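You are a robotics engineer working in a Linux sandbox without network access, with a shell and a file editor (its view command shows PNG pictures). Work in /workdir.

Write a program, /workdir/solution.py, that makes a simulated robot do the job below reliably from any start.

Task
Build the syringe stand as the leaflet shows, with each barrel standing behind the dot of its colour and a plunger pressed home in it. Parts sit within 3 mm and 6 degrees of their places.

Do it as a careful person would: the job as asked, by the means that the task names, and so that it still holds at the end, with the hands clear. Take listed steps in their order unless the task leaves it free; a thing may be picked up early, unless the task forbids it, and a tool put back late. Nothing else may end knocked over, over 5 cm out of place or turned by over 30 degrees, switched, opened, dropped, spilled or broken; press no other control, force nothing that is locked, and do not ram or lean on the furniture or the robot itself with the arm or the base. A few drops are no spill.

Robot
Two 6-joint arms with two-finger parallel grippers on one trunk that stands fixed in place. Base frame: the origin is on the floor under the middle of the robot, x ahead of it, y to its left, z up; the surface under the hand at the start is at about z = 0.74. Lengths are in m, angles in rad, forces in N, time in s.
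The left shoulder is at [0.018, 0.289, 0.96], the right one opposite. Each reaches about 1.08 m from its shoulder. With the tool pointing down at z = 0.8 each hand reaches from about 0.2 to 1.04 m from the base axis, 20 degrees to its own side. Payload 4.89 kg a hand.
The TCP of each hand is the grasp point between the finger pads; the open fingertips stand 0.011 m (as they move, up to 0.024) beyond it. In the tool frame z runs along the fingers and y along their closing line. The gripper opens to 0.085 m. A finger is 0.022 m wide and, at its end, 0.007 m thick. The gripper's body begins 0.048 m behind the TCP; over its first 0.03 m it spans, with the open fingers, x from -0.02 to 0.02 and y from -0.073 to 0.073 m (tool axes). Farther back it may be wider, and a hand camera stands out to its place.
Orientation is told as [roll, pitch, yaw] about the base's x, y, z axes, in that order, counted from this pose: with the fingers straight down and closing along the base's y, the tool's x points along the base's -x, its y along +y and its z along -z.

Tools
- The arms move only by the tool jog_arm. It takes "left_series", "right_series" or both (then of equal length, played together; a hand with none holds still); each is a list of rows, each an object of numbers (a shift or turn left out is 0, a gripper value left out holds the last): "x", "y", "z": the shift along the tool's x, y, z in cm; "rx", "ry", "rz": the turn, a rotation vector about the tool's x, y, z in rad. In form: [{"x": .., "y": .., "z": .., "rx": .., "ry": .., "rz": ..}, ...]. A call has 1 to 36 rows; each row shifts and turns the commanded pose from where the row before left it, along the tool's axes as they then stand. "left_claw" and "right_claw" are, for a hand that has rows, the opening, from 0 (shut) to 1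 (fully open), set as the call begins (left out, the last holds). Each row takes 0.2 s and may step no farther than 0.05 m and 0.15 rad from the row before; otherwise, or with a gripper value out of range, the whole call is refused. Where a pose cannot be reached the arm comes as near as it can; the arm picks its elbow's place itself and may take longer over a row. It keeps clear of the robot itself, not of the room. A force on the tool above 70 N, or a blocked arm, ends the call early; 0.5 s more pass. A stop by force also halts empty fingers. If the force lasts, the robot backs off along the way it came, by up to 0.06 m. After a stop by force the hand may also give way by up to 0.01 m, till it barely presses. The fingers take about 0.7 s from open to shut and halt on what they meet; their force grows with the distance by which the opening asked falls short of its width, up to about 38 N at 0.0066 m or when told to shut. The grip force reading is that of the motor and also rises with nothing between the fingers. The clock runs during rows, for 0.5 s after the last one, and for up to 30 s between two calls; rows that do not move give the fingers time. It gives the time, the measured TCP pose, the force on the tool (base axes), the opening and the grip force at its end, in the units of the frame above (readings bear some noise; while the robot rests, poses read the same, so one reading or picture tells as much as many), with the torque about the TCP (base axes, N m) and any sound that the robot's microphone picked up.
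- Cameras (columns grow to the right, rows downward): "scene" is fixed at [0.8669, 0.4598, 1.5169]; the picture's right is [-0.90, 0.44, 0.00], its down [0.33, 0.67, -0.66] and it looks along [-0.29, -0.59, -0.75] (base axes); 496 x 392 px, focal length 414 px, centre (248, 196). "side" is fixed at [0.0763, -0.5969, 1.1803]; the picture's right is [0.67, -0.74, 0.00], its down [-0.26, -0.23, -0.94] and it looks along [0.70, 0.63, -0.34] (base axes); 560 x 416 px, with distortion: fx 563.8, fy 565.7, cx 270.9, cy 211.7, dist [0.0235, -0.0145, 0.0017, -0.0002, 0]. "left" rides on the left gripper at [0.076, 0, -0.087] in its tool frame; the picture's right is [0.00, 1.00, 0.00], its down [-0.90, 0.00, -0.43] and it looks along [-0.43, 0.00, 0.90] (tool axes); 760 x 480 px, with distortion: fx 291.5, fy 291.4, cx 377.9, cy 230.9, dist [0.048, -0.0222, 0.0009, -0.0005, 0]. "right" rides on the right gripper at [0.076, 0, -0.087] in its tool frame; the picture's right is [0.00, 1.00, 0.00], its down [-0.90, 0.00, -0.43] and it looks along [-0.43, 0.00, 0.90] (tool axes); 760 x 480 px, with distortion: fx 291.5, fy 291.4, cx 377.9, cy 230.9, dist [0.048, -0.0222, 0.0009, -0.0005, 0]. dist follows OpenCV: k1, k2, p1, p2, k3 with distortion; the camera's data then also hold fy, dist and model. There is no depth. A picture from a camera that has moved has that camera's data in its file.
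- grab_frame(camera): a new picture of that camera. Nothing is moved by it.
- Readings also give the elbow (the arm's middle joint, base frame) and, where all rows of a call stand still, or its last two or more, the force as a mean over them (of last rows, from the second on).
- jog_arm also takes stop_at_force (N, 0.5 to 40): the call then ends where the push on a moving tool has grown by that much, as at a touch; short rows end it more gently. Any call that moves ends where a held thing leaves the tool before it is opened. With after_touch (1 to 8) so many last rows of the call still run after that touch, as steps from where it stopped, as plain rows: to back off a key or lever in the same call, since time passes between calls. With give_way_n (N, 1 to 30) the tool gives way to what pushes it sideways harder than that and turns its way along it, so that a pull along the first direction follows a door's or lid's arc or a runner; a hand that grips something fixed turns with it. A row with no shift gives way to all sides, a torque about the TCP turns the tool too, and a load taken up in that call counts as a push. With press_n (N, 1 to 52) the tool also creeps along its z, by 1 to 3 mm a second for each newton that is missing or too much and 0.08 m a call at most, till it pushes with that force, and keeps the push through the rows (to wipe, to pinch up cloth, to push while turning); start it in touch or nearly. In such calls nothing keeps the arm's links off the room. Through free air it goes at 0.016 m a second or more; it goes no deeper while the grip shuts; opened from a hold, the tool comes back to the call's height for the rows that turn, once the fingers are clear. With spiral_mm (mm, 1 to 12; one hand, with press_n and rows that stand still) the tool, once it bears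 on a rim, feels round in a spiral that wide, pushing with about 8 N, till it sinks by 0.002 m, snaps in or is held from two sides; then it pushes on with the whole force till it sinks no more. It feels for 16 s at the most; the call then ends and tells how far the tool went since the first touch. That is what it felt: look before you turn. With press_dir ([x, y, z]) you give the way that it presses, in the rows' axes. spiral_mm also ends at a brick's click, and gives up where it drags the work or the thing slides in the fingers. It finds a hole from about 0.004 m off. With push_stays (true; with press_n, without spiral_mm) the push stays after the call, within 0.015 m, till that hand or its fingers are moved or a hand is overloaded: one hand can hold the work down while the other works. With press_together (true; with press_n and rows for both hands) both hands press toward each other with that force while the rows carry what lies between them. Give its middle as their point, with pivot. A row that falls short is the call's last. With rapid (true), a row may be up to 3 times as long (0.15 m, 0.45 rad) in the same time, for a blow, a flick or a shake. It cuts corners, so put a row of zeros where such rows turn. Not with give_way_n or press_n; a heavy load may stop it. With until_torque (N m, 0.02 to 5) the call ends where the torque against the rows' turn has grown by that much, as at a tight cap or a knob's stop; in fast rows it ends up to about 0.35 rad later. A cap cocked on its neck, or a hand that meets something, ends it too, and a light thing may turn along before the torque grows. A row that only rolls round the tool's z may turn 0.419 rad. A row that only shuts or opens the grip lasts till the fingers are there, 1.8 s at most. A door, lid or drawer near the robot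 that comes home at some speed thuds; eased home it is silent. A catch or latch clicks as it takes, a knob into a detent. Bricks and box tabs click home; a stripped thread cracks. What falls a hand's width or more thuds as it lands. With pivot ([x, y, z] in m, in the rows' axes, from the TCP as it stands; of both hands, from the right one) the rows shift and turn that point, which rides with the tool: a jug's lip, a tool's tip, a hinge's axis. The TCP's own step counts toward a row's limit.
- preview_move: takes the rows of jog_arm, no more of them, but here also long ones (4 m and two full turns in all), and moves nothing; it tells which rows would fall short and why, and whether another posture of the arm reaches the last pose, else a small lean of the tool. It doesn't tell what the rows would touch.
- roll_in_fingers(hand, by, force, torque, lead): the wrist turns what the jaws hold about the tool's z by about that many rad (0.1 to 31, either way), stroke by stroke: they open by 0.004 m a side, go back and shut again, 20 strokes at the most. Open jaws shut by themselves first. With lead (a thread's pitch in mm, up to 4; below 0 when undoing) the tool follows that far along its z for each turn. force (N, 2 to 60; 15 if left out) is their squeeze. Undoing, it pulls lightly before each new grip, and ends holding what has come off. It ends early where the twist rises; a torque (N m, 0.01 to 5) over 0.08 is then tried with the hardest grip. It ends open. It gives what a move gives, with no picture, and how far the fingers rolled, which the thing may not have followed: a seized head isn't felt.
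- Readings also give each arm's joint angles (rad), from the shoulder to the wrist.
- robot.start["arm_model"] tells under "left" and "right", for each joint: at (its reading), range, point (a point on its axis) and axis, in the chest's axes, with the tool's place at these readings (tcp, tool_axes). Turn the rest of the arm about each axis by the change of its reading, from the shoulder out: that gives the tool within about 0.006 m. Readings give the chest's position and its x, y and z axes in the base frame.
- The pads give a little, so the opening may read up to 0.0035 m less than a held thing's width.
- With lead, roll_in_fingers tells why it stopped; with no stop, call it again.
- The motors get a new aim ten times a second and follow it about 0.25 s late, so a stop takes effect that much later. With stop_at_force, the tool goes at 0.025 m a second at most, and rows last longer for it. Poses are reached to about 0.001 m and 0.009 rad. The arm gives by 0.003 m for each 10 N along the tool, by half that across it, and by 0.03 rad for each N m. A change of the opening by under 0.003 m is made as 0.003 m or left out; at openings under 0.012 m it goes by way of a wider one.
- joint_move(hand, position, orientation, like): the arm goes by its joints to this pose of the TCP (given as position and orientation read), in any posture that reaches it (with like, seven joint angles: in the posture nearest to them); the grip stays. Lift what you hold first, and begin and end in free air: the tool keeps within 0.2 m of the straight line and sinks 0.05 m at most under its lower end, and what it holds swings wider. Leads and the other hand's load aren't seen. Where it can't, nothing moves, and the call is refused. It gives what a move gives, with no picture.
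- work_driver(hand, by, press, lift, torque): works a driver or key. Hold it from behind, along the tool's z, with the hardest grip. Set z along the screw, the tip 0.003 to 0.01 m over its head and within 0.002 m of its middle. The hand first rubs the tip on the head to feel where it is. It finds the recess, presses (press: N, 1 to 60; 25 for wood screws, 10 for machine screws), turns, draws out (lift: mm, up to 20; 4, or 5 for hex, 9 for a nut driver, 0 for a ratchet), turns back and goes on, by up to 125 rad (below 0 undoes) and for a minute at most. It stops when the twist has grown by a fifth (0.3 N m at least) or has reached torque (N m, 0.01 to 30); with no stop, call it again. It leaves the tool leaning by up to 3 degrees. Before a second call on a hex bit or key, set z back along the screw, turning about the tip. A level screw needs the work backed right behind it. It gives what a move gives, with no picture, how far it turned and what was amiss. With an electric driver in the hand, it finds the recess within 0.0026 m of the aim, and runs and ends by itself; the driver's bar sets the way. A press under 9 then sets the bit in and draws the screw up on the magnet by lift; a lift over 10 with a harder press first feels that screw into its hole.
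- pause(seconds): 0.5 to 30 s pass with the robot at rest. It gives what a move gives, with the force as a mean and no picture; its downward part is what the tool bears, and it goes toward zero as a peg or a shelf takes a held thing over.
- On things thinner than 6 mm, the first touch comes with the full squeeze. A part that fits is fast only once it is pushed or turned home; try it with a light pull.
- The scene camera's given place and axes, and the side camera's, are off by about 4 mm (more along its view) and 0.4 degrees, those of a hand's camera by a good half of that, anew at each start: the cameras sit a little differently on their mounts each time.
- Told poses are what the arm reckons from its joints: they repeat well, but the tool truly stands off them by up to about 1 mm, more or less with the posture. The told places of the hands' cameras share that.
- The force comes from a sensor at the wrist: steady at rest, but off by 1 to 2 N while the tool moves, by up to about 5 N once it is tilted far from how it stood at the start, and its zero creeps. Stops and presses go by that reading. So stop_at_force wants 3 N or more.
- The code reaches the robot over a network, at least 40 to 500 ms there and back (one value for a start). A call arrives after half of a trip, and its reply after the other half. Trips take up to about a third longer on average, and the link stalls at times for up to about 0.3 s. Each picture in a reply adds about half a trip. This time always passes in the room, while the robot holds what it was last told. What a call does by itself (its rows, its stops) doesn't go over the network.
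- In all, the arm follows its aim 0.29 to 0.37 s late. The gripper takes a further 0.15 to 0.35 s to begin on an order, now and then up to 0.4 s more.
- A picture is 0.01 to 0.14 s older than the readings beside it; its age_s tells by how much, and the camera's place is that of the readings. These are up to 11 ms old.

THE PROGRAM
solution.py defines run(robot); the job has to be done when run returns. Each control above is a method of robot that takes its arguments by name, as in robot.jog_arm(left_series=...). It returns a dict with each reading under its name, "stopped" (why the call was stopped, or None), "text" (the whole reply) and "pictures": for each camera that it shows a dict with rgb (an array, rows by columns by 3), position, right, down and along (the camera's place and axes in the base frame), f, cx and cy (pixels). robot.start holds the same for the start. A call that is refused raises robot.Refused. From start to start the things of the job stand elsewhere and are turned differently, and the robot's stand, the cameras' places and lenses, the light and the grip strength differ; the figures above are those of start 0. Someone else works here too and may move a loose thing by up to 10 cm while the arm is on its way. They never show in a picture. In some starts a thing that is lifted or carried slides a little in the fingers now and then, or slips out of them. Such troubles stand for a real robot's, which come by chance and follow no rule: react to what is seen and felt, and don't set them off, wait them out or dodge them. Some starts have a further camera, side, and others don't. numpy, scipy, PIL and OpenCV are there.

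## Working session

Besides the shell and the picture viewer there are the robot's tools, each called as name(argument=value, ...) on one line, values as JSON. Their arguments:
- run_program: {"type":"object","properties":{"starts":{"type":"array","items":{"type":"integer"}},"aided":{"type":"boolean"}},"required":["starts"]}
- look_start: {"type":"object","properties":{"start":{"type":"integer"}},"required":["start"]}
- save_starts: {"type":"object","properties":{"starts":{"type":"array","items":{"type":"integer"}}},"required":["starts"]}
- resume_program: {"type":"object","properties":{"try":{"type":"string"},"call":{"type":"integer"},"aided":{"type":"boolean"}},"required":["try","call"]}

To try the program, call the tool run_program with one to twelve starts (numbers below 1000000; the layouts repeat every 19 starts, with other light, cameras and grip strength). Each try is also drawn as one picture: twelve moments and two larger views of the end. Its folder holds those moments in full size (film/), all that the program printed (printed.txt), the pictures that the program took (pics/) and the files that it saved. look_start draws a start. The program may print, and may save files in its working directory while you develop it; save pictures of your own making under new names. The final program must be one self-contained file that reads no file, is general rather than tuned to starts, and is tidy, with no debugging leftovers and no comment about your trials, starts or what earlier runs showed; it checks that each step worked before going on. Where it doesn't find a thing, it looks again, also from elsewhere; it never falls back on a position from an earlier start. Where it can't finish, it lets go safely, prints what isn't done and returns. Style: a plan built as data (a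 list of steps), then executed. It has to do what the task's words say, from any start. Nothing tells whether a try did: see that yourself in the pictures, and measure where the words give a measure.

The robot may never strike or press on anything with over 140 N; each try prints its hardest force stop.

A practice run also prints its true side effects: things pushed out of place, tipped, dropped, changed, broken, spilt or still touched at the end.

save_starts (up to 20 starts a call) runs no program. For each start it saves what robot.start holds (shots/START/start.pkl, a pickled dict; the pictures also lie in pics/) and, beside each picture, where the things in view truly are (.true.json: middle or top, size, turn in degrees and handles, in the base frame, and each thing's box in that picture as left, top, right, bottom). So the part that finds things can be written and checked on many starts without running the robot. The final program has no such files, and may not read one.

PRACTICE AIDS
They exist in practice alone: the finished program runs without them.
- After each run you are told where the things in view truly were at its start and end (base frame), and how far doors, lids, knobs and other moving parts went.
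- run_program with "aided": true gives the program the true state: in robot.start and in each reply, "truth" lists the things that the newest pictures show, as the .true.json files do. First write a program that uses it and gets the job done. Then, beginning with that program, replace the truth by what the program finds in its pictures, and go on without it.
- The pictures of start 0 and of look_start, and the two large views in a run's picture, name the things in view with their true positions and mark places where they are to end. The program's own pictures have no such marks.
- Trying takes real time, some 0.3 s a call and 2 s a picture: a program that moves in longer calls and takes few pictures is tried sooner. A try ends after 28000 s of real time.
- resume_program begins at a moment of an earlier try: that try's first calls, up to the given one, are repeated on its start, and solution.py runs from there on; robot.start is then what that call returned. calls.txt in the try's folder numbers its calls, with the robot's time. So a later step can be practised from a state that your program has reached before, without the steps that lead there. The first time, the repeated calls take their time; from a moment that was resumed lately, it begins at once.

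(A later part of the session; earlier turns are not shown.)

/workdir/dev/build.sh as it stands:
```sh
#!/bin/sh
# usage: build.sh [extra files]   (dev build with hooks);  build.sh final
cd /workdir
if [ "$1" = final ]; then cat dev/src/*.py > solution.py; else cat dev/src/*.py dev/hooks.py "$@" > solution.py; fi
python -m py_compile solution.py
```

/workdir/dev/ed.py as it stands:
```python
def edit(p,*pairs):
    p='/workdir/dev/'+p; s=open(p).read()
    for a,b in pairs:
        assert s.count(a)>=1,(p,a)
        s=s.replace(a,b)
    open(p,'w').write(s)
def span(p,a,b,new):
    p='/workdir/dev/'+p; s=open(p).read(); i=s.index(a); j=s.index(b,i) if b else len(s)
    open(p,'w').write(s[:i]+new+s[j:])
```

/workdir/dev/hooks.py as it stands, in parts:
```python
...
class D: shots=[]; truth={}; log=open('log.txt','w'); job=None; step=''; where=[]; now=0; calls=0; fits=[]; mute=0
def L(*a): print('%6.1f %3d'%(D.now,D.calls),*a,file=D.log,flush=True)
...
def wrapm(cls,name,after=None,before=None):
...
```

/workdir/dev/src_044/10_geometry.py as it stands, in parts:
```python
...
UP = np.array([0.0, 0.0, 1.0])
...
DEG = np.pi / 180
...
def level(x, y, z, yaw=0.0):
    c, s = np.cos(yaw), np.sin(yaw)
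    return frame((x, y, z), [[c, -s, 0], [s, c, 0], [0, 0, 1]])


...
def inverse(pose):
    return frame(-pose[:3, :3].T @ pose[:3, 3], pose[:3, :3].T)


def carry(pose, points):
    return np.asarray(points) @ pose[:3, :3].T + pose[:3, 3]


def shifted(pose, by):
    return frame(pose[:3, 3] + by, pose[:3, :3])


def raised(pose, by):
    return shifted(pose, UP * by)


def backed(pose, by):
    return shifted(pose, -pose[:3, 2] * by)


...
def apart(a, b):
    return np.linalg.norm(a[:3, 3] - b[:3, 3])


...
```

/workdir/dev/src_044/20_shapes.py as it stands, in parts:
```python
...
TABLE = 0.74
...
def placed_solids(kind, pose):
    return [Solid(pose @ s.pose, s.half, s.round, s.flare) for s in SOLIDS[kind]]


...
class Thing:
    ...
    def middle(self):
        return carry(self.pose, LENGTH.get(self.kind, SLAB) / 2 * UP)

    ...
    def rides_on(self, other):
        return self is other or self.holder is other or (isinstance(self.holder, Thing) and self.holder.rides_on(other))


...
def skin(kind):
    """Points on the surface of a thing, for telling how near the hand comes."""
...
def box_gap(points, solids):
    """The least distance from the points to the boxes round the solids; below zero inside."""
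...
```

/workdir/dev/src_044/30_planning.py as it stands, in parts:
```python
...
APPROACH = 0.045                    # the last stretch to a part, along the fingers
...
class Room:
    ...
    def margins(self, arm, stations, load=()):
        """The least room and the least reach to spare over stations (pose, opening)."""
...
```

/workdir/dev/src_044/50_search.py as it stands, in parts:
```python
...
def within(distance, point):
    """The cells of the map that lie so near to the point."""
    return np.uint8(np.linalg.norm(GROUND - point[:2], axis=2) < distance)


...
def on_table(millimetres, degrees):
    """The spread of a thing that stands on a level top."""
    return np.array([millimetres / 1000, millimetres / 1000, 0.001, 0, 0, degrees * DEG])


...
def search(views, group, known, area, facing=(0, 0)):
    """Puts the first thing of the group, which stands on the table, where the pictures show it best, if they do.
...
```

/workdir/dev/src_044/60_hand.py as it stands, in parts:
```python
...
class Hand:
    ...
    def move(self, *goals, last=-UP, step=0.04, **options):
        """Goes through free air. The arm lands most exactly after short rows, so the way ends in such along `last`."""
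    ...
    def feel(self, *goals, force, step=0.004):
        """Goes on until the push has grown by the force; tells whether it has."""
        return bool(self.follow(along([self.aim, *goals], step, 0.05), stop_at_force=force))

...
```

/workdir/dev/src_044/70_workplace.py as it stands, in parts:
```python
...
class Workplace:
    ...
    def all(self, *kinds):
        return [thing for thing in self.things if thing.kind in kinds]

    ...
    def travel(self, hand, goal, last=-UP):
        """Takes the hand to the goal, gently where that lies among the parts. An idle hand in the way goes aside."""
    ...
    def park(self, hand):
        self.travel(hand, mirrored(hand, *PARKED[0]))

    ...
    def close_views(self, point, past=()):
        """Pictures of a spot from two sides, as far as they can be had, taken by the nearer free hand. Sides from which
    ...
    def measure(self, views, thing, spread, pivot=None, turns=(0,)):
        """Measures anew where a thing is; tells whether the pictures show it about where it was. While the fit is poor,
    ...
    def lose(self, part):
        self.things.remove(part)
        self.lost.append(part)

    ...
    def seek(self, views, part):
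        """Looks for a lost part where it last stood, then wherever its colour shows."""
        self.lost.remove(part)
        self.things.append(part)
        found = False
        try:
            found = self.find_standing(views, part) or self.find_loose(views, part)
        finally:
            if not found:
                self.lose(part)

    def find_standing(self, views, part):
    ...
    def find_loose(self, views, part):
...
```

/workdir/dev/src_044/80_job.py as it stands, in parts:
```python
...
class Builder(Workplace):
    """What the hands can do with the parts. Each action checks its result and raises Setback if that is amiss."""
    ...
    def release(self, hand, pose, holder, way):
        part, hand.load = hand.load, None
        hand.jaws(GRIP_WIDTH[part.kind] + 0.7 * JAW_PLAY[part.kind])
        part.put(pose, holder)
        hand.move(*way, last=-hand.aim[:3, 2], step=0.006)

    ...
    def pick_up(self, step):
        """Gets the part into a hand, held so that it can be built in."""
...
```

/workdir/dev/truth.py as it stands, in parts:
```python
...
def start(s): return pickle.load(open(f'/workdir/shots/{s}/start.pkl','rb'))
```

```bash
cd /workdir/dev; python - <<'E'
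from ed import edit
edit('src/70_workplace.py',("""            found = self.find_standing(views, part) or self.find_loose(views, part)
        finally:
            if not found:
                self.lose(part)
""","""            found = any(find(views, part) for find in (self.find_on_rest, self.find_standing, self.find_loose))
        finally:
            if not found:
                self.lose(part)

    def find_on_rest(self, views, rail):
        \"\"\"The rail may have been moved together with its rest.\"\"\"
        rest = rail.holder
        if rest not in self.all("rest"):
            return False
        place, others = rest.place, [other for other in self.things if not other.rides_on(rest)]
        if search(views, [rest, rail], others, self.area * within(0.2, rest.middle)):
            if (close := self.close_views(rail.middle)) and self.measure(close, rest, on_table(3, 1)):
                return True
        rest.place = place
        return False
"""))
E
cat > moves.py <<'E'


# simulated third-party moves (dev): the belief of a thing is shifted just as the arm sets off for it
D.most=14; D.mv=None; D.nb=0
def shift_belief(job,thing,r):
    for _ in range(200):
        a=r.uniform(0,2*np.pi); d=r.uniform(.03,.1); yaw=r.uniform(-20,20)*DEG*r.integers(2)
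        old=thing.place; thing.place=shifted(old@level(0,0,0,yaw),d*np.array([np.cos(a),np.sin(a),0]))
        free=min(box_gap(carry(thing.pose,skin(thing.kind))*(1,1,0)+(TABLE+.003)*UP,o.solids) for o in job.all('base','block','rest','leaflet') if o is not thing)
        if free>.02 and thing.middle[0]<max(.9,old[0,3]): break
        thing.place=old
    L('  MOVED',thing.name,'%.0f mm %.0f deg'%(d*1e3,yaw/DEG)); print('belief moved',thing.name,'%.0f mm'%(d*1e3),D.step)
def due(job,what):
    if D.mv is None:
        D.r=r=np.random.default_rng(int(abs(np.sum(job.hands[0].robot.start['pictures']['scene']['rgb'][::50,::50].astype(int)))))
        D.mv={(3,'take'),(int(r.choice([1,2,4,5,6,7,8,9,10,11])),'take'),(int(r.integers(1,12)),'bring'),(int(r.integers(12,16)),'press')}; L('moves',D.mv)
    if (D.nb,what) in D.mv: D.mv.remove((D.nb,what)); return True
_th=Builder.take_hold
def take_hold(self,hand,part,*a):
    if due(self,'take'): shift_belief(self,part.stand or part.holder or part,D.r)
    return _th(self,hand,part,*a)
Builder.take_hold=take_hold
_br=Builder.bring
def bring(self,hand,step):
    if due(self,'bring'): shift_belief(self,self.base,D.r)
    return _br(self,hand,step)
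Builder.bring=bring
D.seen=[]
_bi=Builder.build_in
def build_in(self,step):
    if step not in D.seen: D.seen.append(step)
    D.nb=D.seen.index(step)+1; return _bi(self,step)
Builder.build_in=build_in
_pr=Builder.press
def press(self,step):
    if step not in D.seen: D.seen.append(step)
    D.nb=D.seen.index(step)+1
    if due(self,'press'): shift_belief(self,self.base,D.r)
    return _pr(self,step)
Builder.press=press
E
cd ..; dev/build.sh dev/moves.py
```

```text
(no output)
```

run_program(starts=[3112,3113,3114,3115,3116,3117], aided=true)

```text
start 3112: the program ran to its end; ended at 1059 s after 424 calls; force stops 0; side effects: none; picture: runs/045_start3112/film.png
truly, at the start (base frame, m): syringe stand base middle [0.678, 0.041, 0.758], turned -88.0 degrees; stand post middle [0.56, 0.278, 0.797], turned -66.0 degrees; stand post middle [0.576, -0.182, 0.797], turned -82.0 degrees; stand rail middle [0.509, 0.059, 0.757], turned -77.0 degrees; syringe barrel middle [0.632, -0.199, 0.805], turned 8.0 degrees; syringe barrel middle [0.644, 0.343, 0.805], turned -66.0 degrees; syringe barrel middle [0.675, -0.143, 0.805], turned -82.0 degrees; syringe barrel middle [0.619, 0.277, 0.805], turned 24.0 degrees; syringe plunger middle [0.682, -0.193, 0.794], turned -82.0 degrees; syringe plunger middle [0.665, 0.298, 0.794], turned -66.0 degrees; syringe plunger middle [0.626, -0.15, 0.794], turned -82.0 degrees; syringe plunger middle [0.599, 0.323, 0.794], turned -66.0 degrees; drying block middle [0.607, 0.299, 0.758], turned -66.0 degrees; drying block middle [0.627, -0.175, 0.758], turned -82.0 degrees; rail rest middle [0.509, 0.059, 0.746], turned -77.0 degrees
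truly, at the end (base frame, m): syringe stand base middle [0.678, 0.041, 0.758], turned -88.0 degrees; stand post middle [0.685, 0.154, 0.797], turned -89.0 degrees; stand post middle [0.691, -0.071, 0.797], turned -104.0 degrees; stand rail middle [0.688, 0.041, 0.823], turned -89.0 degrees; syringe barrel middle [0.686, 0.11, 0.805], turned 94.0 degrees; syringe barrel middle [0.687, 0.065, 0.805], turned -89.0 degrees; syringe barrel middle [0.689, 0.018, 0.805], turned -88.0 degrees; syringe barrel middle [0.69, -0.028, 0.805], turned -88.0 degrees; syringe plunger middle [0.69, -0.028, 0.83], turned -84.0 degrees; syringe plunger middle [0.686, 0.11, 0.83], turned -61.0 degrees; syringe plunger middle [0.689, 0.018, 0.83], turned -75.0 degrees; syringe plunger middle [0.687, 0.065, 0.83], turned -114.0 degrees; drying block middle [0.607, 0.3, 0.758], turned -66.0 degrees; drying block middle [0.627, -0.175, 0.758], turned -82.0 degrees
belief moved rest 41 mm build in the rail
Setback while trying to build in the rail: the rail is not where it was.
belief moved block 66 mm build in the plunger
Setback while trying to build in the plunger: the block is not where it was.
belief moved base 46 mm build in the plunger
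Setback while trying to build in the plunger: the base is not where it was.
belief moved base 71 mm build in the plunger
Setback while trying to press the plunger: the base is not where it was.
The stand is built.
VERDICT True po1.2 po1.0 ra0.3 ba0.7/2 ba0.9/-1 ba0.7/0 ba0.8/0 pl0.6 pl0.7 pl0.5 pl0.6

start 3113: the program ran to its end; ended at 1043 s after 432 calls; force stops 0; side effects: none; picture: runs/045_start3113/film.png
truly, at the start (base frame, m): syringe stand base middle [0.732, -0.03, 0.758], turned 105.0 degrees; stand post middle [0.629, 0.171, 0.797], turned -82.0 degrees; stand post middle [0.569, -0.28, 0.797], turned -98.0 degrees; stand rail middle [0.565, -0.041, 0.757], turned -102.0 degrees; syringe barrel middle [0.619, -0.312, 0.805], turned -8.0 degrees; syringe barrel middle [0.729, 0.21, 0.805], turned -82.0 degrees; syringe barrel middle [0.675, -0.27, 0.805], turned -98.0 degrees; syringe barrel middle [0.686, 0.154, 0.805], turned 8.0 degrees; syringe plunger middle [0.668, -0.32, 0.794], turned -98.0 degrees; syringe plunger middle [0.736, 0.16, 0.794], turned -82.0 degrees; syringe plunger middle [0.626, -0.263, 0.794], turned -98.0 degrees; syringe plunger middle [0.68, 0.203, 0.794], turned -82.0 degrees; drying block middle [0.62, -0.287, 0.758], turned -98.0 degrees; drying block middle [0.681, 0.178, 0.758], turned -82.0 degrees; rail rest middle [0.565, -0.041, 0.746], turned -102.0 degrees
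truly, at the end (base frame, m): syringe stand base middle [0.732, -0.03, 0.758], turned 105.0 degrees; stand post middle [0.693, 0.075, 0.797], turned -77.0 degrees; stand post middle [0.752, -0.141, 0.797], turned -74.0 degrees; stand rail middle [0.722, -0.033, 0.823], turned -75.0 degrees; syringe barrel middle [0.741, -0.1, 0.805], turned -75.0 degrees; syringe barrel middle [0.728, -0.055, 0.805], turned -76.0 degrees; syringe barrel middle [0.716, -0.011, 0.805], turned -74.0 degrees; syringe barrel middle [0.704, 0.034, 0.805], turned -72.0 degrees; syringe plunger middle [0.741, -0.1, 0.83], turned -107.0 degrees; syringe plunger middle [0.704, 0.034, 0.83], turned -77.0 degrees; syringe plunger middle [0.728, -0.055, 0.83], turned -79.0 degrees; syringe plunger middle [0.716, -0.011, 0.83], turned -91.0 degrees; drying block middle [0.621, -0.287, 0.758], turned -98.0 degrees
belief moved block 74 mm build in the post
Setback while trying to build in the post: the block is not where it was.
belief moved base 77 mm build in the post
Setback while trying to build in the post: the base is not where it was.
belief moved rest 64 mm build in the rail
Setback while trying to build in the rail: the rail is not where it was.
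belief moved base 37 mm press the plunger
Setback while trying to press the plunger: the base is not where it was.
The stand is built.
VERDICT True po0.8 po0.7 ra0.5 ba1.2/0 ba0.6/-1 ba0.9/1 ba0.7/3 pl1.1 pl0.4 pl0.8 pl0.5

start 3114: the program ran to its end; ended at 1094 s after 402 calls; force stops 0; side effects: none; picture: runs/045_start3114/film.png
truly, at the start (base frame, m): syringe stand base middle [0.745, -0.131, 0.758], turned 68.0 degrees; stand post middle [0.694, 0.101, 0.797], turned -50.0 degrees; stand post middle [0.666, -0.351, 0.797], turned -104.0 degrees; stand rail middle [0.559, -0.123, 0.757], turned -101.0 degrees; syringe barrel middle [0.713, -0.388, 0.805], turned -14.0 degrees; syringe barrel middle [0.758, 0.187, 0.805], turned -50.0 degrees; syringe barrel middle [0.773, -0.352, 0.805], turned -104.0 degrees; syringe barrel middle [0.751, 0.116, 0.805], turned 40.0 degrees; syringe plunger middle [0.761, -0.4, 0.794], turned -104.0 degrees; syringe plunger middle [0.79, 0.148, 0.794], turned -50.0 degrees; syringe plunger middle [0.725, -0.34, 0.794], turned -104.0 degrees; syringe plunger middle [0.719, 0.155, 0.794], turned -50.0 degrees; drying block middle [0.717, -0.364, 0.758], turned -104.0 degrees; rail rest middle [0.559, -0.123, 0.746], turned -101.0 degrees
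truly, at the end (base frame, m): syringe stand base middle [0.745, -0.131, 0.758], turned 68.0 degrees; stand post middle [0.778, -0.024, 0.797], turned -52.0 degrees; stand post middle [0.693, -0.231, 0.797], turned -82.0 degrees; stand rail middle [0.735, -0.128, 0.823], turned -112.0 degrees; syringe barrel middle [0.709, -0.191, 0.805], turned 70.0 degrees; syringe barrel middle [0.727, -0.149, 0.805], turned -110.0 degrees; syringe barrel middle [0.744, -0.107, 0.805], turned -113.0 degrees; syringe barrel middle [0.762, -0.064, 0.805], turned 68.0 degrees; syringe plunger middle [0.709, -0.191, 0.83], turned -88.0 degrees; syringe plunger middle [0.762, -0.064, 0.83], turned -75.0 degrees; syringe plunger middle [0.727, -0.149, 0.83], turned -90.0 degrees; syringe plunger middle [0.744, -0.107, 0.83], turned -59.0 degrees; rail rest middle [0.56, -0.123, 0.746], turned -101.0 degrees
belief moved base 89 mm build in the post
Setback while trying to build in the post: the base is not where it was.
belief moved rest 74 mm build in the rail
Setback while trying to build in the rail: the rail is not where it was.
belief moved block 75 mm build in the blue barrel
Setback while trying to build in the blue barrel: the block is not where it was.
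belief moved base 59 mm press the plunger
Setback while trying to press the plunger: the base is not where it was.
The stand is built.
VERDICT True po0.8 po0.7 ra1.0 ba1.0/2 ba0.7/2 ba1.2/-1 ba1.0/0 pl0.9 pl0.5 pl1.2 pl0.9

start 3115: the program ran to its end; ended at 1122 s after 427 calls; force stops 0; side effects: none; picture: runs/045_start3115/film.png
truly, at the start (base frame, m): syringe stand base middle [0.745, -0.051, 0.758], turned 114.0 degrees; stand post middle [0.618, 0.24, 0.797], turned -111.0 degrees; stand post middle [0.65, -0.326, 0.797], turned -94.0 degrees; stand rail middle [0.567, -0.083, 0.757], turned -76.0 degrees; syringe barrel middle [0.702, -0.354, 0.805], turned -4.0 degrees; syringe barrel middle [0.724, 0.227, 0.805], turned -111.0 degrees; syringe barrel middle [0.756, -0.308, 0.805], turned -94.0 degrees; syringe barrel middle [0.659, 0.198, 0.805], turned -21.0 degrees; syringe plunger middle [0.752, -0.358, 0.794], turned -94.0 degrees; syringe plunger middle [0.706, 0.18, 0.794], turned -111.0 degrees; syringe plunger middle [0.706, -0.304, 0.794], turned -94.0 degrees; syringe plunger middle [0.677, 0.245, 0.794], turned -111.0 degrees; drying block middle [0.666, 0.222, 0.758], turned -111.0 degrees; drying block middle [0.702, -0.329, 0.758], turned -94.0 degrees; rail rest middle [0.567, -0.083, 0.746], turned -76.0 degrees
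truly, at the end (base frame, m): syringe stand base middle [0.745, -0.05, 0.758], turned 114.0 degrees; stand post middle [0.691, 0.048, 0.797], turned -110.0 degrees; stand post middle [0.782, -0.157, 0.797], turned -81.0 degrees; stand rail middle [0.736, -0.054, 0.823], turned -66.0 degrees; syringe barrel middle [0.764, -0.117, 0.805], turned -67.0 degrees; syringe barrel middle [0.745, -0.075, 0.805], turned -64.0 degrees; syringe barrel middle [0.726, -0.033, 0.805], turned -66.0 degrees; syringe barrel middle [0.708, 0.009, 0.805], turned -64.0 degrees; syringe plunger middle [0.764, -0.117, 0.83], turned -82.0 degrees; syringe plunger middle [0.708, 0.009, 0.83], turned -134.0 degrees; syringe plunger middle [0.745, -0.075, 0.83], turned -96.0 degrees; syringe plunger middle [0.726, -0.033, 0.83], turned -137.0 degrees; drying block middle [0.666, 0.223, 0.758], turned -111.0 degrees; drying block middle [0.702, -0.329, 0.758], turned -94.0 degrees
belief moved rest 66 mm build in the rail
Setback while trying to build in the rail: the rail is not where it was.
belief moved block 99 mm build in the green barrel
Setback while trying to build in the green barrel: the block is not where it was.
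belief moved base 39 mm build in the green barrel
Setback while trying to build in the green barrel: the base is not where it was.
belief moved base 39 mm press the plunger
Setback while trying to press the plunger: the base is not where it was.
The stand is built.
VERDICT True po0.9 po0.8 ra0.2 ba0.5/-1 ba0.6/2 ba0.7/0 ba0.5/2 pl0.3 pl0.3 pl0.6 pl0.3

start 3116: the program ran to its end; ended at 1071 s after 427 calls; force stops 0; side effects: none; picture: runs/045_start3116/film.png
truly, at the start (base frame, m): syringe stand base middle [0.749, -0.083, 0.758], turned -78.0 degrees; stand post middle [0.626, 0.181, 0.797], turned -63.0 degrees; stand post middle [0.697, -0.341, 0.797], turned -66.0 degrees; stand rail middle [0.583, -0.148, 0.757], turned -85.0 degrees; syringe barrel middle [0.756, -0.341, 0.805], turned 24.0 degrees; syringe barrel middle [0.707, 0.251, 0.805], turned -63.0 degrees; syringe barrel middle [0.781, -0.275, 0.805], turned -66.0 degrees; syringe barrel middle [0.685, 0.184, 0.805], turned 27.0 degrees; syringe plunger middle [0.802, -0.32, 0.794], turned -66.0 degrees; syringe plunger middle [0.73, 0.207, 0.794], turned -63.0 degrees; syringe plunger middle [0.736, -0.296, 0.794], turned -66.0 degrees; syringe plunger middle [0.663, 0.228, 0.794], turned -63.0 degrees; drying block middle [0.672, 0.205, 0.758], turned -63.0 degrees; drying block middle [0.744, -0.319, 0.758], turned -66.0 degrees; rail rest middle [0.583, -0.148, 0.746], turned -85.0 degrees
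truly, at the end (base frame, m): syringe stand base middle [0.749, -0.083, 0.758], turned -78.0 degrees; stand post middle [0.736, 0.029, 0.797], turned -63.0 degrees; stand post middle [0.782, -0.19, 0.797], turned -64.0 degrees; stand rail middle [0.759, -0.08, 0.823], turned -78.0 degrees; syringe barrel middle [0.745, -0.013, 0.805], turned -78.0 degrees; syringe barrel middle [0.754, -0.058, 0.805], turned -79.0 degrees; syringe barrel middle [0.763, -0.103, 0.805], turned -79.0 degrees; syringe barrel middle [0.773, -0.148, 0.805], turned -78.0 degrees; syringe plunger middle [0.773, -0.148, 0.83], turned -44.0 degrees; syringe plunger middle [0.745, -0.013, 0.83], turned -90.0 degrees; syringe plunger middle [0.763, -0.103, 0.83], turned -49.0 degrees; syringe plunger middle [0.754, -0.058, 0.83], turned -102.0 degrees; rail rest middle [0.585, -0.147, 0.746], turned -85.0 degrees; drying block middle [0.672, 0.205, 0.758], turned -63.0 degrees
belief moved rest 33 mm build in the rail
Setback while trying to build in the rail: the rail is not where it was.
belief moved block 57 mm build in the red barrel
Setback while trying to build in the red barrel: the block is not where it was.
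belief moved base 62 mm build in the green barrel
Setback while trying to build in the green barrel: the base is not where it was.
belief moved base 40 mm press the plunger
Setback while trying to press the plunger: the base is not where it was.
The stand is built.
VERDICT True po0.7 po0.5 ra0.9 ba0.9/0 ba0.7/-1 ba0.9/-1 ba0.7/0 pl0.8 pl0.5 pl0.7 pl0.5

start 3117: the program ran to its end; ended at 1053 s after 410 calls; force stops 0; side effects: none; picture: runs/045_start3117/film.png
truly, at the start (base frame, m): syringe stand base middle [0.819, 0.071, 0.758], turned -73.0 degrees; stand post middle [0.683, 0.337, 0.797], turned -96.0 degrees; stand post middle [0.737, -0.172, 0.797], turned -76.0 degrees; stand rail middle [0.622, 0.051, 0.757], turned -105.0 degrees; syringe barrel middle [0.795, -0.182, 0.805], turned 14.0 degrees; syringe barrel middle [0.789, 0.351, 0.805], turned -96.0 degrees; syringe barrel middle [0.831, -0.122, 0.805], turned -76.0 degrees; syringe barrel middle [0.734, 0.306, 0.805], turned -6.0 degrees; syringe plunger middle [0.844, -0.17, 0.794], turned -76.0 degrees; syringe plunger middle [0.784, 0.301, 0.794], turned -96.0 degrees; syringe plunger middle [0.783, -0.134, 0.794], turned -76.0 degrees; syringe plunger middle [0.739, 0.356, 0.794], turned -96.0 degrees; drying block middle [0.735, 0.331, 0.758], turned -96.0 degrees; rail rest middle [0.622, 0.051, 0.746], turned -105.0 degrees
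truly, at the end (base frame, m): syringe stand base middle [0.819, 0.071, 0.758], turned -73.0 degrees; stand post middle [0.795, 0.181, 0.797], turned -102.0 degrees; stand post middle [0.861, -0.033, 0.797], turned -76.0 degrees; stand rail middle [0.828, 0.074, 0.823], turned 107.0 degrees; syringe barrel middle [0.807, 0.14, 0.805], turned 110.0 degrees; syringe barrel middle [0.821, 0.096, 0.805], turned -75.0 degrees; syringe barrel middle [0.835, 0.052, 0.805], turned -74.0 degrees; syringe barrel middle [0.849, 0.008, 0.805], turned -73.0 degrees; syringe plunger middle [0.849, 0.008, 0.83], turned -56.0 degrees; syringe plunger middle [0.807, 0.14, 0.83], turned -108.0 degrees; syringe plunger middle [0.835, 0.052, 0.83], turned -47.0 degrees; syringe plunger middle [0.821, 0.096, 0.83], turned -122.0 degrees
belief moved rest 74 mm build in the rail
Setback while trying to build in the rail: the rail is not where it was.
belief moved base 45 mm build in the green barrel
Setback while trying to build in the green barrel: the base is not where it was.
belief moved block 82 mm build in the yellow barrel
Setback while trying to build in the yellow barrel: the block is not where it was.
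belief moved base 49 mm press the plunger
Setback while trying to press the plunger: the base is not where it was.
The stand is built.
VERDICT True po0.9 po0.4 ra0.6 ba1.5/3 ba1.0/-2 ba0.6/-1 ba0.6/0 pl1.4 pl0.9 pl0.4 pl0.4
```

```bash
cd /workdir/dev; cat > railoff.py <<'E'


# staged: the rail is laid on the table near its rest, and the belief is reset to the rest
D.most=10; D.staged=False
_bi=Builder.build_in
def build_in(self,step):
    if step.part.kind=='rail' and not D.staged:
        D.staged=True; rail=step.part; holder,place,area=rail.holder,rail.place,self.area
        hand=self.pick_up(step)
        hand.move(raised(hand.aim,.05),last=UP)
        room=self.room(rail); best=[]
        for dx,dy,dyaw in itertools.product(np.arange(-.1,.101,.01),np.arange(-.1,.101,.02),(0,-15,15)):
            p=shifted(holder.pose@level(0,0,0,dyaw*DEG),np.array([dx,dy,0]))
            if np.hypot(dx,dy)>.1: continue
            g=box_gap(room.points*(1,1,0)+(TABLE+.003)*UP,placed_solids('rail',p)); tool=p@inverse(rail.place)
            if g>.006 and min(room.margins(hand.arm,[(raised(tool,.002),.046)]))>.002: best.append((np.hypot(dx,dy)+.001*abs(dyaw),tool))
        tool=min(best,key=rank)[1]
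        self.travel(hand,raised(tool,.02)); hand.feel(raised(tool,-.004),force=3,step=.002)
        pose=rail.pose; self.release(hand,pose,None,[backed(raised(hand.aim,.002),APPROACH)]); self.park(hand)
        print('staged: rail laid %.0f mm from its rest'%(1e3*apart(pose,holder.pose))); rail.holder,rail.place,rail.stands=holder,place,[]
    if step.part.kind=='barrel': raise RuntimeError('enough')
    return _bi(self,step)
Builder.build_in=build_in
wrapm(Workplace,'find_on_rest',lambda s,r,*a:L('  on rest',r))
E
cd ..; dev/build.sh dev/railoff.py
```

```text
(no output)
```

run_program(starts=[3118,3119,3125,3128], aided=true)

```text
start 3118: the program ran to its end; ended at 339 s after 122 calls; force stops 0; side effects: none; picture: runs/046_start3118/film.png
truly, at the start (base frame, m): syringe stand base middle [0.826, 0.055, 0.758], turned -75.0 degrees; stand post middle [0.626, 0.28, 0.797], turned -79.0 degrees; stand post middle [0.72, -0.18, 0.797], turned -116.0 degrees; stand rail middle [0.626, 0.055, 0.757], turned -82.0 degrees; syringe barrel middle [0.757, -0.227, 0.805], turned -26.0 degrees; syringe barrel middle [0.723, 0.325, 0.805], turned -79.0 degrees; syringe barrel middle [0.824, -0.204, 0.805], turned -116.0 degrees; syringe barrel middle [0.684, 0.266, 0.805], turned 11.0 degrees; syringe plunger middle [0.802, -0.249, 0.794], turned -116.0 degrees; syringe plunger middle [0.733, 0.276, 0.794], turned -79.0 degrees; syringe plunger middle [0.78, -0.182, 0.794], turned -116.0 degrees; syringe plunger middle [0.674, 0.315, 0.794], turned -79.0 degrees; rail rest middle [0.626, 0.055, 0.746], turned -82.0 degrees; drying block middle [0.767, -0.203, 0.758], turned -116.0 degrees; drying block middle [0.677, 0.29, 0.758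], turned -79.0 degrees
truly, at the end (base frame, m): syringe stand base middle [0.825, 0.057, 0.758], turned -76.0 degrees; stand post middle [0.808, 0.168, 0.797], turned -106.0 degrees; stand post middle [0.861, -0.049, 0.797], turned -107.0 degrees; stand rail middle [0.835, 0.06, 0.823], turned -76.0 degrees; syringe barrel middle [0.757, -0.227, 0.805], turned -26.0 degrees; syringe barrel middle [0.723, 0.325, 0.805], turned -79.0 degrees; syringe barrel middle [0.824, -0.204, 0.805], turned -116.0 degrees; syringe barrel middle [0.684, 0.266, 0.805], turned 11.0 degrees; syringe plunger middle [0.802, -0.249, 0.794], turned -116.0 degrees; syringe plunger middle [0.733, 0.276, 0.794], turned -79.0 degrees; syringe plunger middle [0.78, -0.182, 0.794], turned -116.0 degrees; syringe plunger middle [0.674, 0.315, 0.794], turned -79.0 degrees; syringe leaflet middle [1.053, 0.084, 0.873], turned -88.0 degrees; rail rest middle [0.625, 0.055, 0.746], turned -82.0 degrees; drying block middle [0.767, -0.203, 0.758], turned -116.0 degrees; drying block middle [0.677, 0.29, 0.758], turned -79.0 degrees
Setback while trying to build in the rail: min() iterable argument is empty.
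CRASH build in the rail RuntimeError('enough')
VERDICT False po0.5 po0.9 ra0.7 ba193.5/87 ba234.6/87 ba241.7/-40 ba198.4/-40 pl175.9 pl219.8 pl230.1 pl192.0

start 3119: the program ran to its end; ended at 552 s after 175 calls; force stops 0; side effects: none; picture: runs/046_start3119/film.png
truly, at the start (base frame, m): syringe stand base middle [0.814, 0.091, 0.758], turned -94.0 degrees; stand post middle [0.59, 0.345, 0.797], turned -103.0 degrees; stand post middle [0.719, -0.157, 0.797], turned -62.0 degrees; stand rail middle [0.655, 0.088, 0.757], turned -114.0 degrees; syringe barrel middle [0.779, -0.154, 0.805], turned 28.0 degrees; syringe barrel middle [0.697, 0.347, 0.805], turned -103.0 degrees; syringe barrel middle [0.8, -0.086, 0.805], turned -62.0 degrees; syringe barrel middle [0.637, 0.309, 0.805], turned -13.0 degrees; syringe plunger middle [0.823, -0.131, 0.794], turned -62.0 degrees; syringe plunger middle [0.686, 0.298, 0.794], turned -103.0 degrees; syringe plunger middle [0.755, -0.11, 0.794], turned -62.0 degrees; syringe plunger middle [0.648, 0.358, 0.794], turned -103.0 degrees; drying block middle [0.641, 0.334, 0.758], turned -103.0 degrees; rail rest middle [0.655, 0.088, 0.746], turned -114.0 degrees; drying block middle [0.765, -0.133, 0.758], turned -62.0 degrees
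truly, at the end (base frame, m): syringe stand base middle [0.814, 0.091, 0.758], turned -94.0 degrees; stand post middle [0.833, 0.202, 0.797], turned -109.0 degrees; stand post middle [0.816, -0.021, 0.797], turned -122.0 degrees; stand rail middle [0.825, 0.091, 0.823], turned 86.0 degrees; syringe barrel middle [0.779, -0.154, 0.805], turned 28.0 degrees; syringe barrel middle [0.697, 0.347, 0.805], turned -103.0 degrees; syringe barrel middle [0.8, -0.086, 0.805], turned -62.0 degrees; syringe barrel middle [0.637, 0.309, 0.805], turned -13.0 degrees; syringe plunger middle [0.823, -0.131, 0.794], turned -62.0 degrees; syringe plunger middle [0.686, 0.298, 0.794], turned -103.0 degrees; syringe plunger middle [0.755, -0.11, 0.794], turned -62.0 degrees; syringe plunger middle [0.648, 0.358, 0.794], turned -103.0 degrees; rail rest middle [0.654, 0.089, 0.746], turned -114.0 degrees; syringe leaflet middle [1.041, 0.21, 0.873], turned -103.0 degrees; drying block middle [0.765, -0.133, 0.758], turned -62.0 degrees; drying block middle [0.641, 0.334, 0.758], turned -103.0 degrees
staged: rail laid 54 mm from its rest
Setback while trying to build in the rail: the rail is not where it was.
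Setback while trying to build in the rail: the fingers met something on their way to the rail.
CRASH build in the rail RuntimeError('enough')
VERDICT False po1.2 po0.5 ra1.2 ba229.5/-9 ba200.9/32 ba155.0/32 ba109.2/32 pl202.5 pl234.4 pl193.2 pl150.7

start 3125: the program ran to its end; ended at 293 s after 118 calls; force stops 0; side effects: none; picture: runs/046_start3125/film.png
truly, at the start (base frame, m): syringe stand base middle [0.89, -0.096, 0.758], turned 88.0 degrees; stand post middle [0.738, 0.142, 0.797], turned -78.0 degrees; stand post middle [0.731, -0.364, 0.797], turned -56.0 degrees; stand rail middle [0.742, -0.053, 0.757], turned -69.0 degrees; syringe barrel middle [0.79, -0.355, 0.805], turned 34.0 degrees; syringe barrel middle [0.835, 0.188, 0.805], turned -78.0 degrees; syringe barrel middle [0.804, -0.286, 0.805], turned -56.0 degrees; syringe barrel middle [0.796, 0.128, 0.805], turned 12.0 degrees; syringe plunger middle [0.831, -0.327, 0.794], turned -56.0 degrees; syringe plunger middle [0.845, 0.139, 0.794], turned -78.0 degrees; syringe plunger middle [0.762, -0.313, 0.794], turned -56.0 degrees; syringe plunger middle [0.786, 0.177, 0.794], turned -78.0 degrees; drying block middle [0.774, -0.335, 0.758], turned -56.0 degrees; drying block middle [0.789, 0.152, 0.758], turned -78.0 degrees; rail rest middle [0.742, -0.053, 0.746], turned -69.0 degrees
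truly, at the end (base frame, m): syringe stand base middle [0.89, -0.096, 0.758], turned 88.0 degrees; stand post middle [0.884, 0.016, 0.797], turned -76.0 degrees; stand post middle [0.877, -0.208, 0.797], turned -46.0 degrees; stand rail middle [0.881, -0.096, 0.823], turned 88.0 degrees; syringe barrel middle [0.79, -0.355, 0.805], turned 34.0 degrees; syringe barrel middle [0.835, 0.188, 0.805], turned -78.0 degrees; syringe barrel middle [0.804, -0.286, 0.805], turned -56.0 degrees; syringe barrel middle [0.796, 0.128, 0.805], turned 12.0 degrees; syringe plunger middle [0.831, -0.327, 0.794], turned -56.0 degrees; syringe plunger middle [0.845, 0.139, 0.794], turned -78.0 degrees; syringe plunger middle [0.762, -0.313, 0.794], turned -56.0 degrees; syringe plunger middle [0.786, 0.177, 0.794], turned -78.0 degrees; rail rest middle [0.742, -0.054, 0.746], turned -69.0 degrees; syringe leaflet middle [1.157, -0.105, 0.873], turned -92.0 degrees; drying block middle [0.774, -0.335, 0.758], turned -56.0 degrees; drying block middle [0.789, 0.152, 0.758], turned -78.0 degrees
Setback while trying to build in the rail: min() iterable argument is empty.
CRASH build in the rail RuntimeError('enough')
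VERDICT False po1.0 po0.4 ra1.1 ba142.0/36 ba183.5/36 ba217.9/-76 ba177.2/-76 pl172.8 pl216.9 pl217.7 pl173.7

start 3128: the program ran to its end; ended at 295 s after 116 calls; force stops 0; side effects: none; picture: runs/046_start3128/film.png
truly, at the start (base frame, m): syringe stand base middle [0.921, 0.019, 0.758], turned -84.0 degrees; stand post middle [0.822, 0.278, 0.797], turned -97.0 degrees; stand post middle [0.819, -0.25, 0.797], turned -92.0 degrees; stand rail middle [0.767, -0.037, 0.757], turned -62.0 degrees; syringe barrel middle [0.872, -0.276, 0.805], turned -2.0 degrees; syringe barrel middle [0.928, 0.29, 0.805], turned -97.0 degrees; syringe barrel middle [0.923, -0.228, 0.805], turned -92.0 degrees; syringe barrel middle [0.872, 0.246, 0.805], turned -7.0 degrees; syringe plunger middle [0.922, -0.278, 0.794], turned -92.0 degrees; syringe plunger middle [0.922, 0.24, 0.794], turned -97.0 degrees; syringe plunger middle [0.873, -0.226, 0.794], turned -92.0 degrees; syringe plunger middle [0.879, 0.296, 0.794], turned -97.0 degrees; drying block middle [0.871, -0.251, 0.758], turned -92.0 degrees; rail rest middle [0.767, -0.037, 0.746], turned -62.0 degrees; drying block middle [0.874, 0.271, 0.758], turned -97.0 degrees
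truly, at the end (base frame, m): syringe stand base middle [0.921, 0.019, 0.758], turned -84.0 degrees; stand post middle [0.92, 0.131, 0.797], turned -99.0 degrees; stand post middle [0.942, -0.091, 0.797], turned -84.0 degrees; stand rail middle [0.931, 0.02, 0.823], turned -84.0 degrees; syringe barrel middle [0.872, -0.276, 0.805], turned -2.0 degrees; syringe barrel middle [0.928, 0.29, 0.805], turned -97.0 degrees; syringe barrel middle [0.923, -0.228, 0.805], turned -92.0 degrees; syringe barrel middle [0.872, 0.246, 0.805], turned -7.0 degrees; syringe plunger middle [0.922, -0.278, 0.794], turned -92.0 degrees; syringe plunger middle [0.922, 0.24, 0.794], turned -97.0 degrees; syringe plunger middle [0.873, -0.226, 0.794], turned -92.0 degrees; syringe plunger middle [0.879, 0.296, 0.794], turned -97.0 degrees; rail rest middle [0.768, -0.036, 0.746], turned -62.0 degrees; drying block middle [0.874, 0.271, 0.758], turned -97.0 degrees; syringe leaflet middle [1.165, 0.037, 0.873], turned -77.0 degrees; drying block middle [0.871, -0.251, 0.758], turned -92.0 degrees
Setback while trying to build in the rail: min() iterable argument is empty.
CRASH build in the rail RuntimeError('enough')
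VERDICT False po0.9 po0.8 ra0.1 ba165.6/77 ba210.8/77 ba225.4/-8 ba180.1/-8 pl155.6 pl200.5 pl234.0 pl192.5
```

```bash
cd /workdir; for d in runs/046_*; do echo $d; n=$(grep -n '!!!!' $d/log.txt | head -1 | cut -d: -f1); sed -n "$((n-1)),$((n+26))p" $d/log.txt | grep -v 'lrlr' | cut -c1-150; done
```

```text
runs/046_start3118
runs/046_start3119
 312.2 102     track l rail q 0.25 c 0.08 err -50.6  19.2  12.5 rel -49.8  20.2  12.4 dyaw -0.2 lean 0.0/0  MISSING
 312.2 102 !!!! track the rail is not where it was fits [0.93 0.25 0.08]
 312.2 102   recover
 319.8 104   take_stock
 361.5 117     track ll rest q 0.41 c 0.88 err  41.9 -18.2  -1.8  MISSING
 361.5 117   on rest False
 361.5 117     lines 0.84 [0.702 0.068 0.745] [-0.39 -0.92  0.  ] 0.85 [0.701 0.068 0.746] [-0.38 -0.93 -0.02]
 374.1 121     lines 0.90 [0.704 0.068 0.745] [-0.36 -0.93  0.  ] 0.89 [0.699 0.072 0.752] [ 0.38  0.92 -0.05]
 374.1 121     loose 0.69
 374.1 121     loose 0.66
 374.1 121     lines 0.57 [0.686 0.036 0.745] [-0.41 -0.91  0.  ] 0.57 [0.715 0.102 0.747] [-0.42 -0.91  0.03]
 374.1 121   sought rail err  -0.8  -0.8  -1.1 rel   1.5  -0.5  -1.1 dyaw 0.4 lean 0.4/0 [0.702 0.067 0.744] [0.19 0.21 0.88 0.27 0.22 0.72]
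 374.1 121 == build in the rail 0.0
 374.1 121   fetch right 0.700 0.062 0.766 r-0 t15 h66 ahead 22.7
 397.3 125     track r rail q 0.82 c 0.95 err  -1.0  -0.6  -0.6 rel   1.3  -0.3  -0.6 dyaw 0.6 lean 0.4/0  
 406.5 128     track r rail q 0.73 c 0.93 err  -1.1  -1.0  -1.6 rel   1.1  -0.8  -1.6 dyaw 0.6 lean 0.4/0  
 410.9 129       * 12 (right hand): F  [-0.5, -0.5, 0.5] [0.6973, 0.0604, 0.7726]
 415.3 131 !!!! take_hold the fingers met something on their way to the rail fits [0.95 0.73 0.93]
 415.3 131   recover
 427.3 135   take_stock
runs/046_start3125
runs/046_start3128sed: invalid option -- '1'
Usage: sed [OPTION]... {script-only-if-no-other-script} [input-file]...

  -n, --quiet, --silent
                 suppress automatic printing of pattern space
      --debug
                 annotate program execution
  -e script, --expression=script
                 add the script to the commands to be executed
  -f script-file, --file=script-file
                 add the contents of script-file to the commands to be executed
  --follow-symlinks
                 follow symlinks when processing in place
  -i[SUFFIX], --in-place[=SUFFIX]
                 edit files in place (makes backup if SUFFIX supplied)
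  -l N, --line-length=N
                 specify the desired line-wrap length for the 'l' command
  --posix
                 disable all GNU extensions.
  -E, -r, --regexp-extended
                 use extended regular expressions in the script
                 (for portability use POSIX -E).
  -s, --separate
                 consider files as separate rather than as a single,
                 continuous long stream.
      --sandbox
                 operate in sandbox mode (disable e/r/w commands).
  -u, --unbuffered
                 load minimal amounts of data from the input files and flush
                 the output buffers more often
  -z, --null-data
                 separate lines by NUL characters
      --help     display this help and exit
      --version  output version information and exit

If no -e, --expression, -f, or --file option is given, then the first
non-option argument is taken as the sed script to interpret.  All
remaining arguments are names of input files; if no input files are
specified, then the standard input is read.

GNU sed home page: <https://www.gnu.org/software/sed/>.
General help using GNU software: <https://www.gnu.org/gethelp/>.
sed: invalid option -- '1'
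Usage: sed [OPTION]... {script-only-if-no-other-script} [input-file]...

  -n, --quiet, --silent
                 suppress automatic printing of pattern space
      --debug
                 annotate program execution
  -e script, --expression=script
                 add the script to the commands to be executed
  -f script-file, --file=script-file
                 add the contents of script-file to the commands to be executed
  --follow-symlinks
                 follow symlinks when processing in place
  -i[SUFFIX], --in-place[=SUFFIX]
                 edit files in place (makes backup if SUFFIX supplied)
  -l N, --line-length=N
                 specify the desired line-wrap length for the 'l' command
  --posix
                 disable all GNU extensions.
  -E, -r, --regexp-extended
                 use extended regular expressions in the script
                 (for portability use POSIX -E).
  -s, --separate
                 consider files as separate rather than as a single,
                 continuous long stream.
      --sandbox
                 operate in sandbox mode (disable e/r/w commands).
  -u, --unbuffered
                 load minimal amounts of data from the input files and flush
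                 the output buffers more often
  -z, --null-data
                 separate lines by NUL characters
      --help     display this help and exit
      --version  output version information and exit

If no -e, --expression, -f, or --file option is given, then the first
non-option argument is taken as the sed script to interpret.  All
remaining arguments are names of input files; if no input files are
specified, then the standard input is read.

GNU sed home page: <https://www.gnu.org/software/sed/>.
General help using GNU software: <https://www.gnu.org/gethelp/>.
sed: invalid option -- '1'
Usage: sed [OPTION]... {script-only-if-no-other-script} [input-file]...

  -n, --quiet, --silent
                 suppress automatic printing of pattern space
      --debug
                 annotate program execution
  -e script, --expression=script
                 add the script to the commands to be executed
  -f script-file, --file=script-file
                 add the contents of script-file to the commands to be executed
  --follow-symlinks
                 follow symlinks when processing in place
  -i[SUFFIX], --in-place[=SUFFIX]
                 edit files in place (makes backup if SUFFIX supplied)
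  -l N, --line-length=N
                 specify the desired line-wrap length for the 'l' command
  --posix
                 disable all GNU extensions.
  -E, -r, --regexp-extended
                 use extended regular expressions in the script
                 (for portability use POSIX -E).
  -s, --separate
                 consider files as separate rather than as a single,
                 continuous long stream.
      --sandbox
                 operate in sandbox mode (disable e/r/w commands).
  -u, --unbuffered
                 load minimal amounts of data from the input files and flush
                 the output buffers more often
  -z, --null-data
                 separate lines by NUL characters
      --help     display this help and exit
      --version  output version information and exit

If no -e, --expression, -f, or --file option is given, then the first
non-option argument is taken as the sed script to interpret.  All
remaining arguments are names of input files; if no input files are
specified, then the standard input is read.

GNU sed home page: <https://www.gnu.org/software/sed/>.
General help using GNU software: <https://www.gnu.org/gethelp/>.
```

```bash
cd /workdir; cp -r dev/src dev/src_047; dev/build.sh final; cat /tmp/lint.py | head -30; python /tmp/lint.py; wc -l solution.py; awk 'length>120' solution.py | wc -l; grep -n -i -E 'truth|open\(|pickle|debug|start [0-9]|trial|todo|imwrite' solution.py; grep -n 'print(' solution.py; md5sum solution.py
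```

```text
import symtable, builtins, ast, re, collections
src=open('/workdir/solution.py').read()
top=symtable.symtable(src,'s','exec')
G={s.get_name() for s in top.get_symbols() if s.is_assigned() or s.is_imported() or s.is_namespace()}
def walk(t,path):
    for s in t.get_symbols():
        n=s.get_name()
        if t is not top and t.get_type()=='function' or str(t.get_type()).endswith('FUNCTION'):
            if s.is_global() and n not in G and not hasattr(builtins,n): print('UNDEF',path,n)
            if s.is_local() and n in G: print('SHADOW',path,n)
            if s.is_local() and not s.is_referenced() and n not in('_','self') and not any(c.lookup(n).is_free() for c in t.get_children() if n in c.get_identifiers()): print('UNUSED',path,n)
    for c in t.get_children(): walk(c,path+'.'+c.get_name())
walk(top,'')
words=collections.Counter(re.findall(r'\w+',src))
for n in ast.walk(ast.parse(src)):
    if isinstance(n,(ast.FunctionDef,ast.ClassDef)) and words[n.name]<2: print('NEVER',n.name)
for n in G:
    if words[n]<2: print('NEVER',n)
print(re.findall(r'.*\b(?:trial|run \d|start \d|tried|debug|TODO)\b.*',src))
SHADOW .level x
SHADOW .level y
UNUSED .along step
UNUSED .along turn
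SHADOW .box x
SHADOW .box y
SHADOW .placed_solids kind
UNUSED .placed_solids pose
UNUSED .solids_of but
SHADOW .skin kind
UNUSED .gripper_solids pose
UNUSED .touch.genexpr .0
UNUSED .Room.arm_gap.genexpr .0
SHADOW .Room.arm_gap.genexpr _
SHADOW .Room.arm_gap.genexpr y
UNUSED .Room.margins arm
SHADOW .Room.margins _
UNUSED .Room.margins.genexpr .0
SHADOW .Room.margins.genexpr _
UNUSED .Room.slide_out.genexpr .0
UNUSED .Room.slide_out.genexpr .0
SHADOW .plain_grips kind
SHADOW .plain_grips x
UNUSED .plain_grips.genexpr .0
SHADOW .carrying_grips kind
UNUSED .carrying_grips cost
UNUSED .carrying_grips tool
SHADOW .grip_height kind
SHADOW .release_height kind
SHADOW .pick_stations kind
UNUSED .pick_stations shut
SHADOW .way_out kind
SHADOW .place_stations kind
SHADOW .seat_turns kind
SHADOW .placing_risk kind
SHADOW .heading_cost kind
SHADOW .choose_grip kind
UNUSED .ways_to_room heading
UNUSED .ways_to_room least
UNUSED .ways_to_room.freedom.genexpr .0
UNUSED .ways_to_room.genexpr .0
UNUSED .ways_to_room.genexpr .0
SHADOW .choose_push _
UNUSED .View.depths.genexpr .0
SHADOW .creases kind
SHADOW .creases x
SHADOW .creases y
UNUSED .creases.genexpr .0
SHADOW .outline _
UNUSED .outline.genexpr .0
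UNUSED .edge_samples.genexpr .0
UNUSED .edge_samples.genexpr .0
UNUSED .edge_samples.genexpr .0
UNUSED .nearest_edges.genexpr .0
UNUSED .fit scene
UNUSED .fit here
SHADOW .fit _
UNUSED .fit.genexpr .0
UNUSED .fit.genexpr k
UNUSED .ground_map.genexpr .0
SHADOW .face_template kind
SHADOW .face_template _
SHADOW .face_template x
SHADOW .face_template y
UNUSED .likely_poses ground
SHADOW .likely_lines _
UNUSED .likely_lines.pooled points
UNUSED .likely_lines.pooled pixels
UNUSED .likely_lines.genexpr .0
UNUSED .fit_loose.genexpr .0
UNUSED .colour_share colour
UNUSED .colour_share points
UNUSED .colour_share solids
SHADOW .patches kind
UNUSED .hiding thing
UNUSED .covers_bore.genexpr .0
UNUSED .covers_bore.genexpr .0
UNUSED .dot_colours views
UNUSED .dot_colours base
UNUSED .dot_colours scene
SHADOW .dot_colours x
UNUSED .dot_colours dot
SHADOW .Hand.move _
SHADOW .Hand.jaws _
UNUSED .kit block
SHADOW .kit kind
UNUSED .Workplace.__init__ readings
UNUSED .Workplace.all kinds
UNUSED .Workplace.room without
UNUSED .Workplace.route over
UNUSED .Workplace.route bowed
UNUSED .Workplace.travel.genexpr .0
SHADOW .Workplace.vantage _
UNUSED .Workplace.survey.genexpr .0
UNUSED .Workplace.calibrate.genexpr .0
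UNUSED .Workplace.close_views goal
SHADOW .Workplace.close_views _
SHADOW .Workplace.measure_standing x
SHADOW .Workplace.measure_standing y
UNUSED .Workplace.take_stock.genexpr .0
UNUSED .Workplace.seek.genexpr .0
UNUSED .Workplace.open_table.genexpr .0
SHADOW .Workplace.find_loose _
UNUSED .Workplace.watch.cost.genexpr .0
UNUSED .Workplace.watch.genexpr .0
SHADOW .Builder.lay_down _
UNUSED .Builder.lay_down.genexpr .0
UNUSED .Builder.build_in.genexpr .0
SHADOW .Builder.pick_up _
UNUSED .Builder.inspect step
UNUSED .Builder.square.genexpr .0
SHADOW .Builder.press _
UNUSED .make_plan barrel_at
SHADOW .make_plan.right_to_left.lambda x
UNUSED .next_step.genexpr .0
UNUSED .reopen.genexpr .0
UNUSED .execute.genexpr .0
UNUSED .execute.genexpr .0
SHADOW .execute.genexpr _
UNUSED .run.genexpr .0
SHADOW .run.genexpr _
UNUSED .run.genexpr .0
NEVER run
NEVER __str__
NEVER run
['        it is tried with the thing turned about its axis."""', 'PRESS_FORCES = (14, 24, 38)         # tried in turn until the plunger snaps', '        """A random cost, so that a step that has failed is tried in another way."""']
2148 solution.py
0
2108:def reopen(plan, builder):
2133:            reopen(plan, builder)
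2121:        print(f"Setback while trying to {what}: {setback}.")
2142:        print("Nothing is done: the parts were not found.")
2148:    print("Not done: " + ", ".join(undone) + "." if undone else "The stand is built.")
7c9ff28d3c0aab2da42a79032b952a8b  solution.py
```

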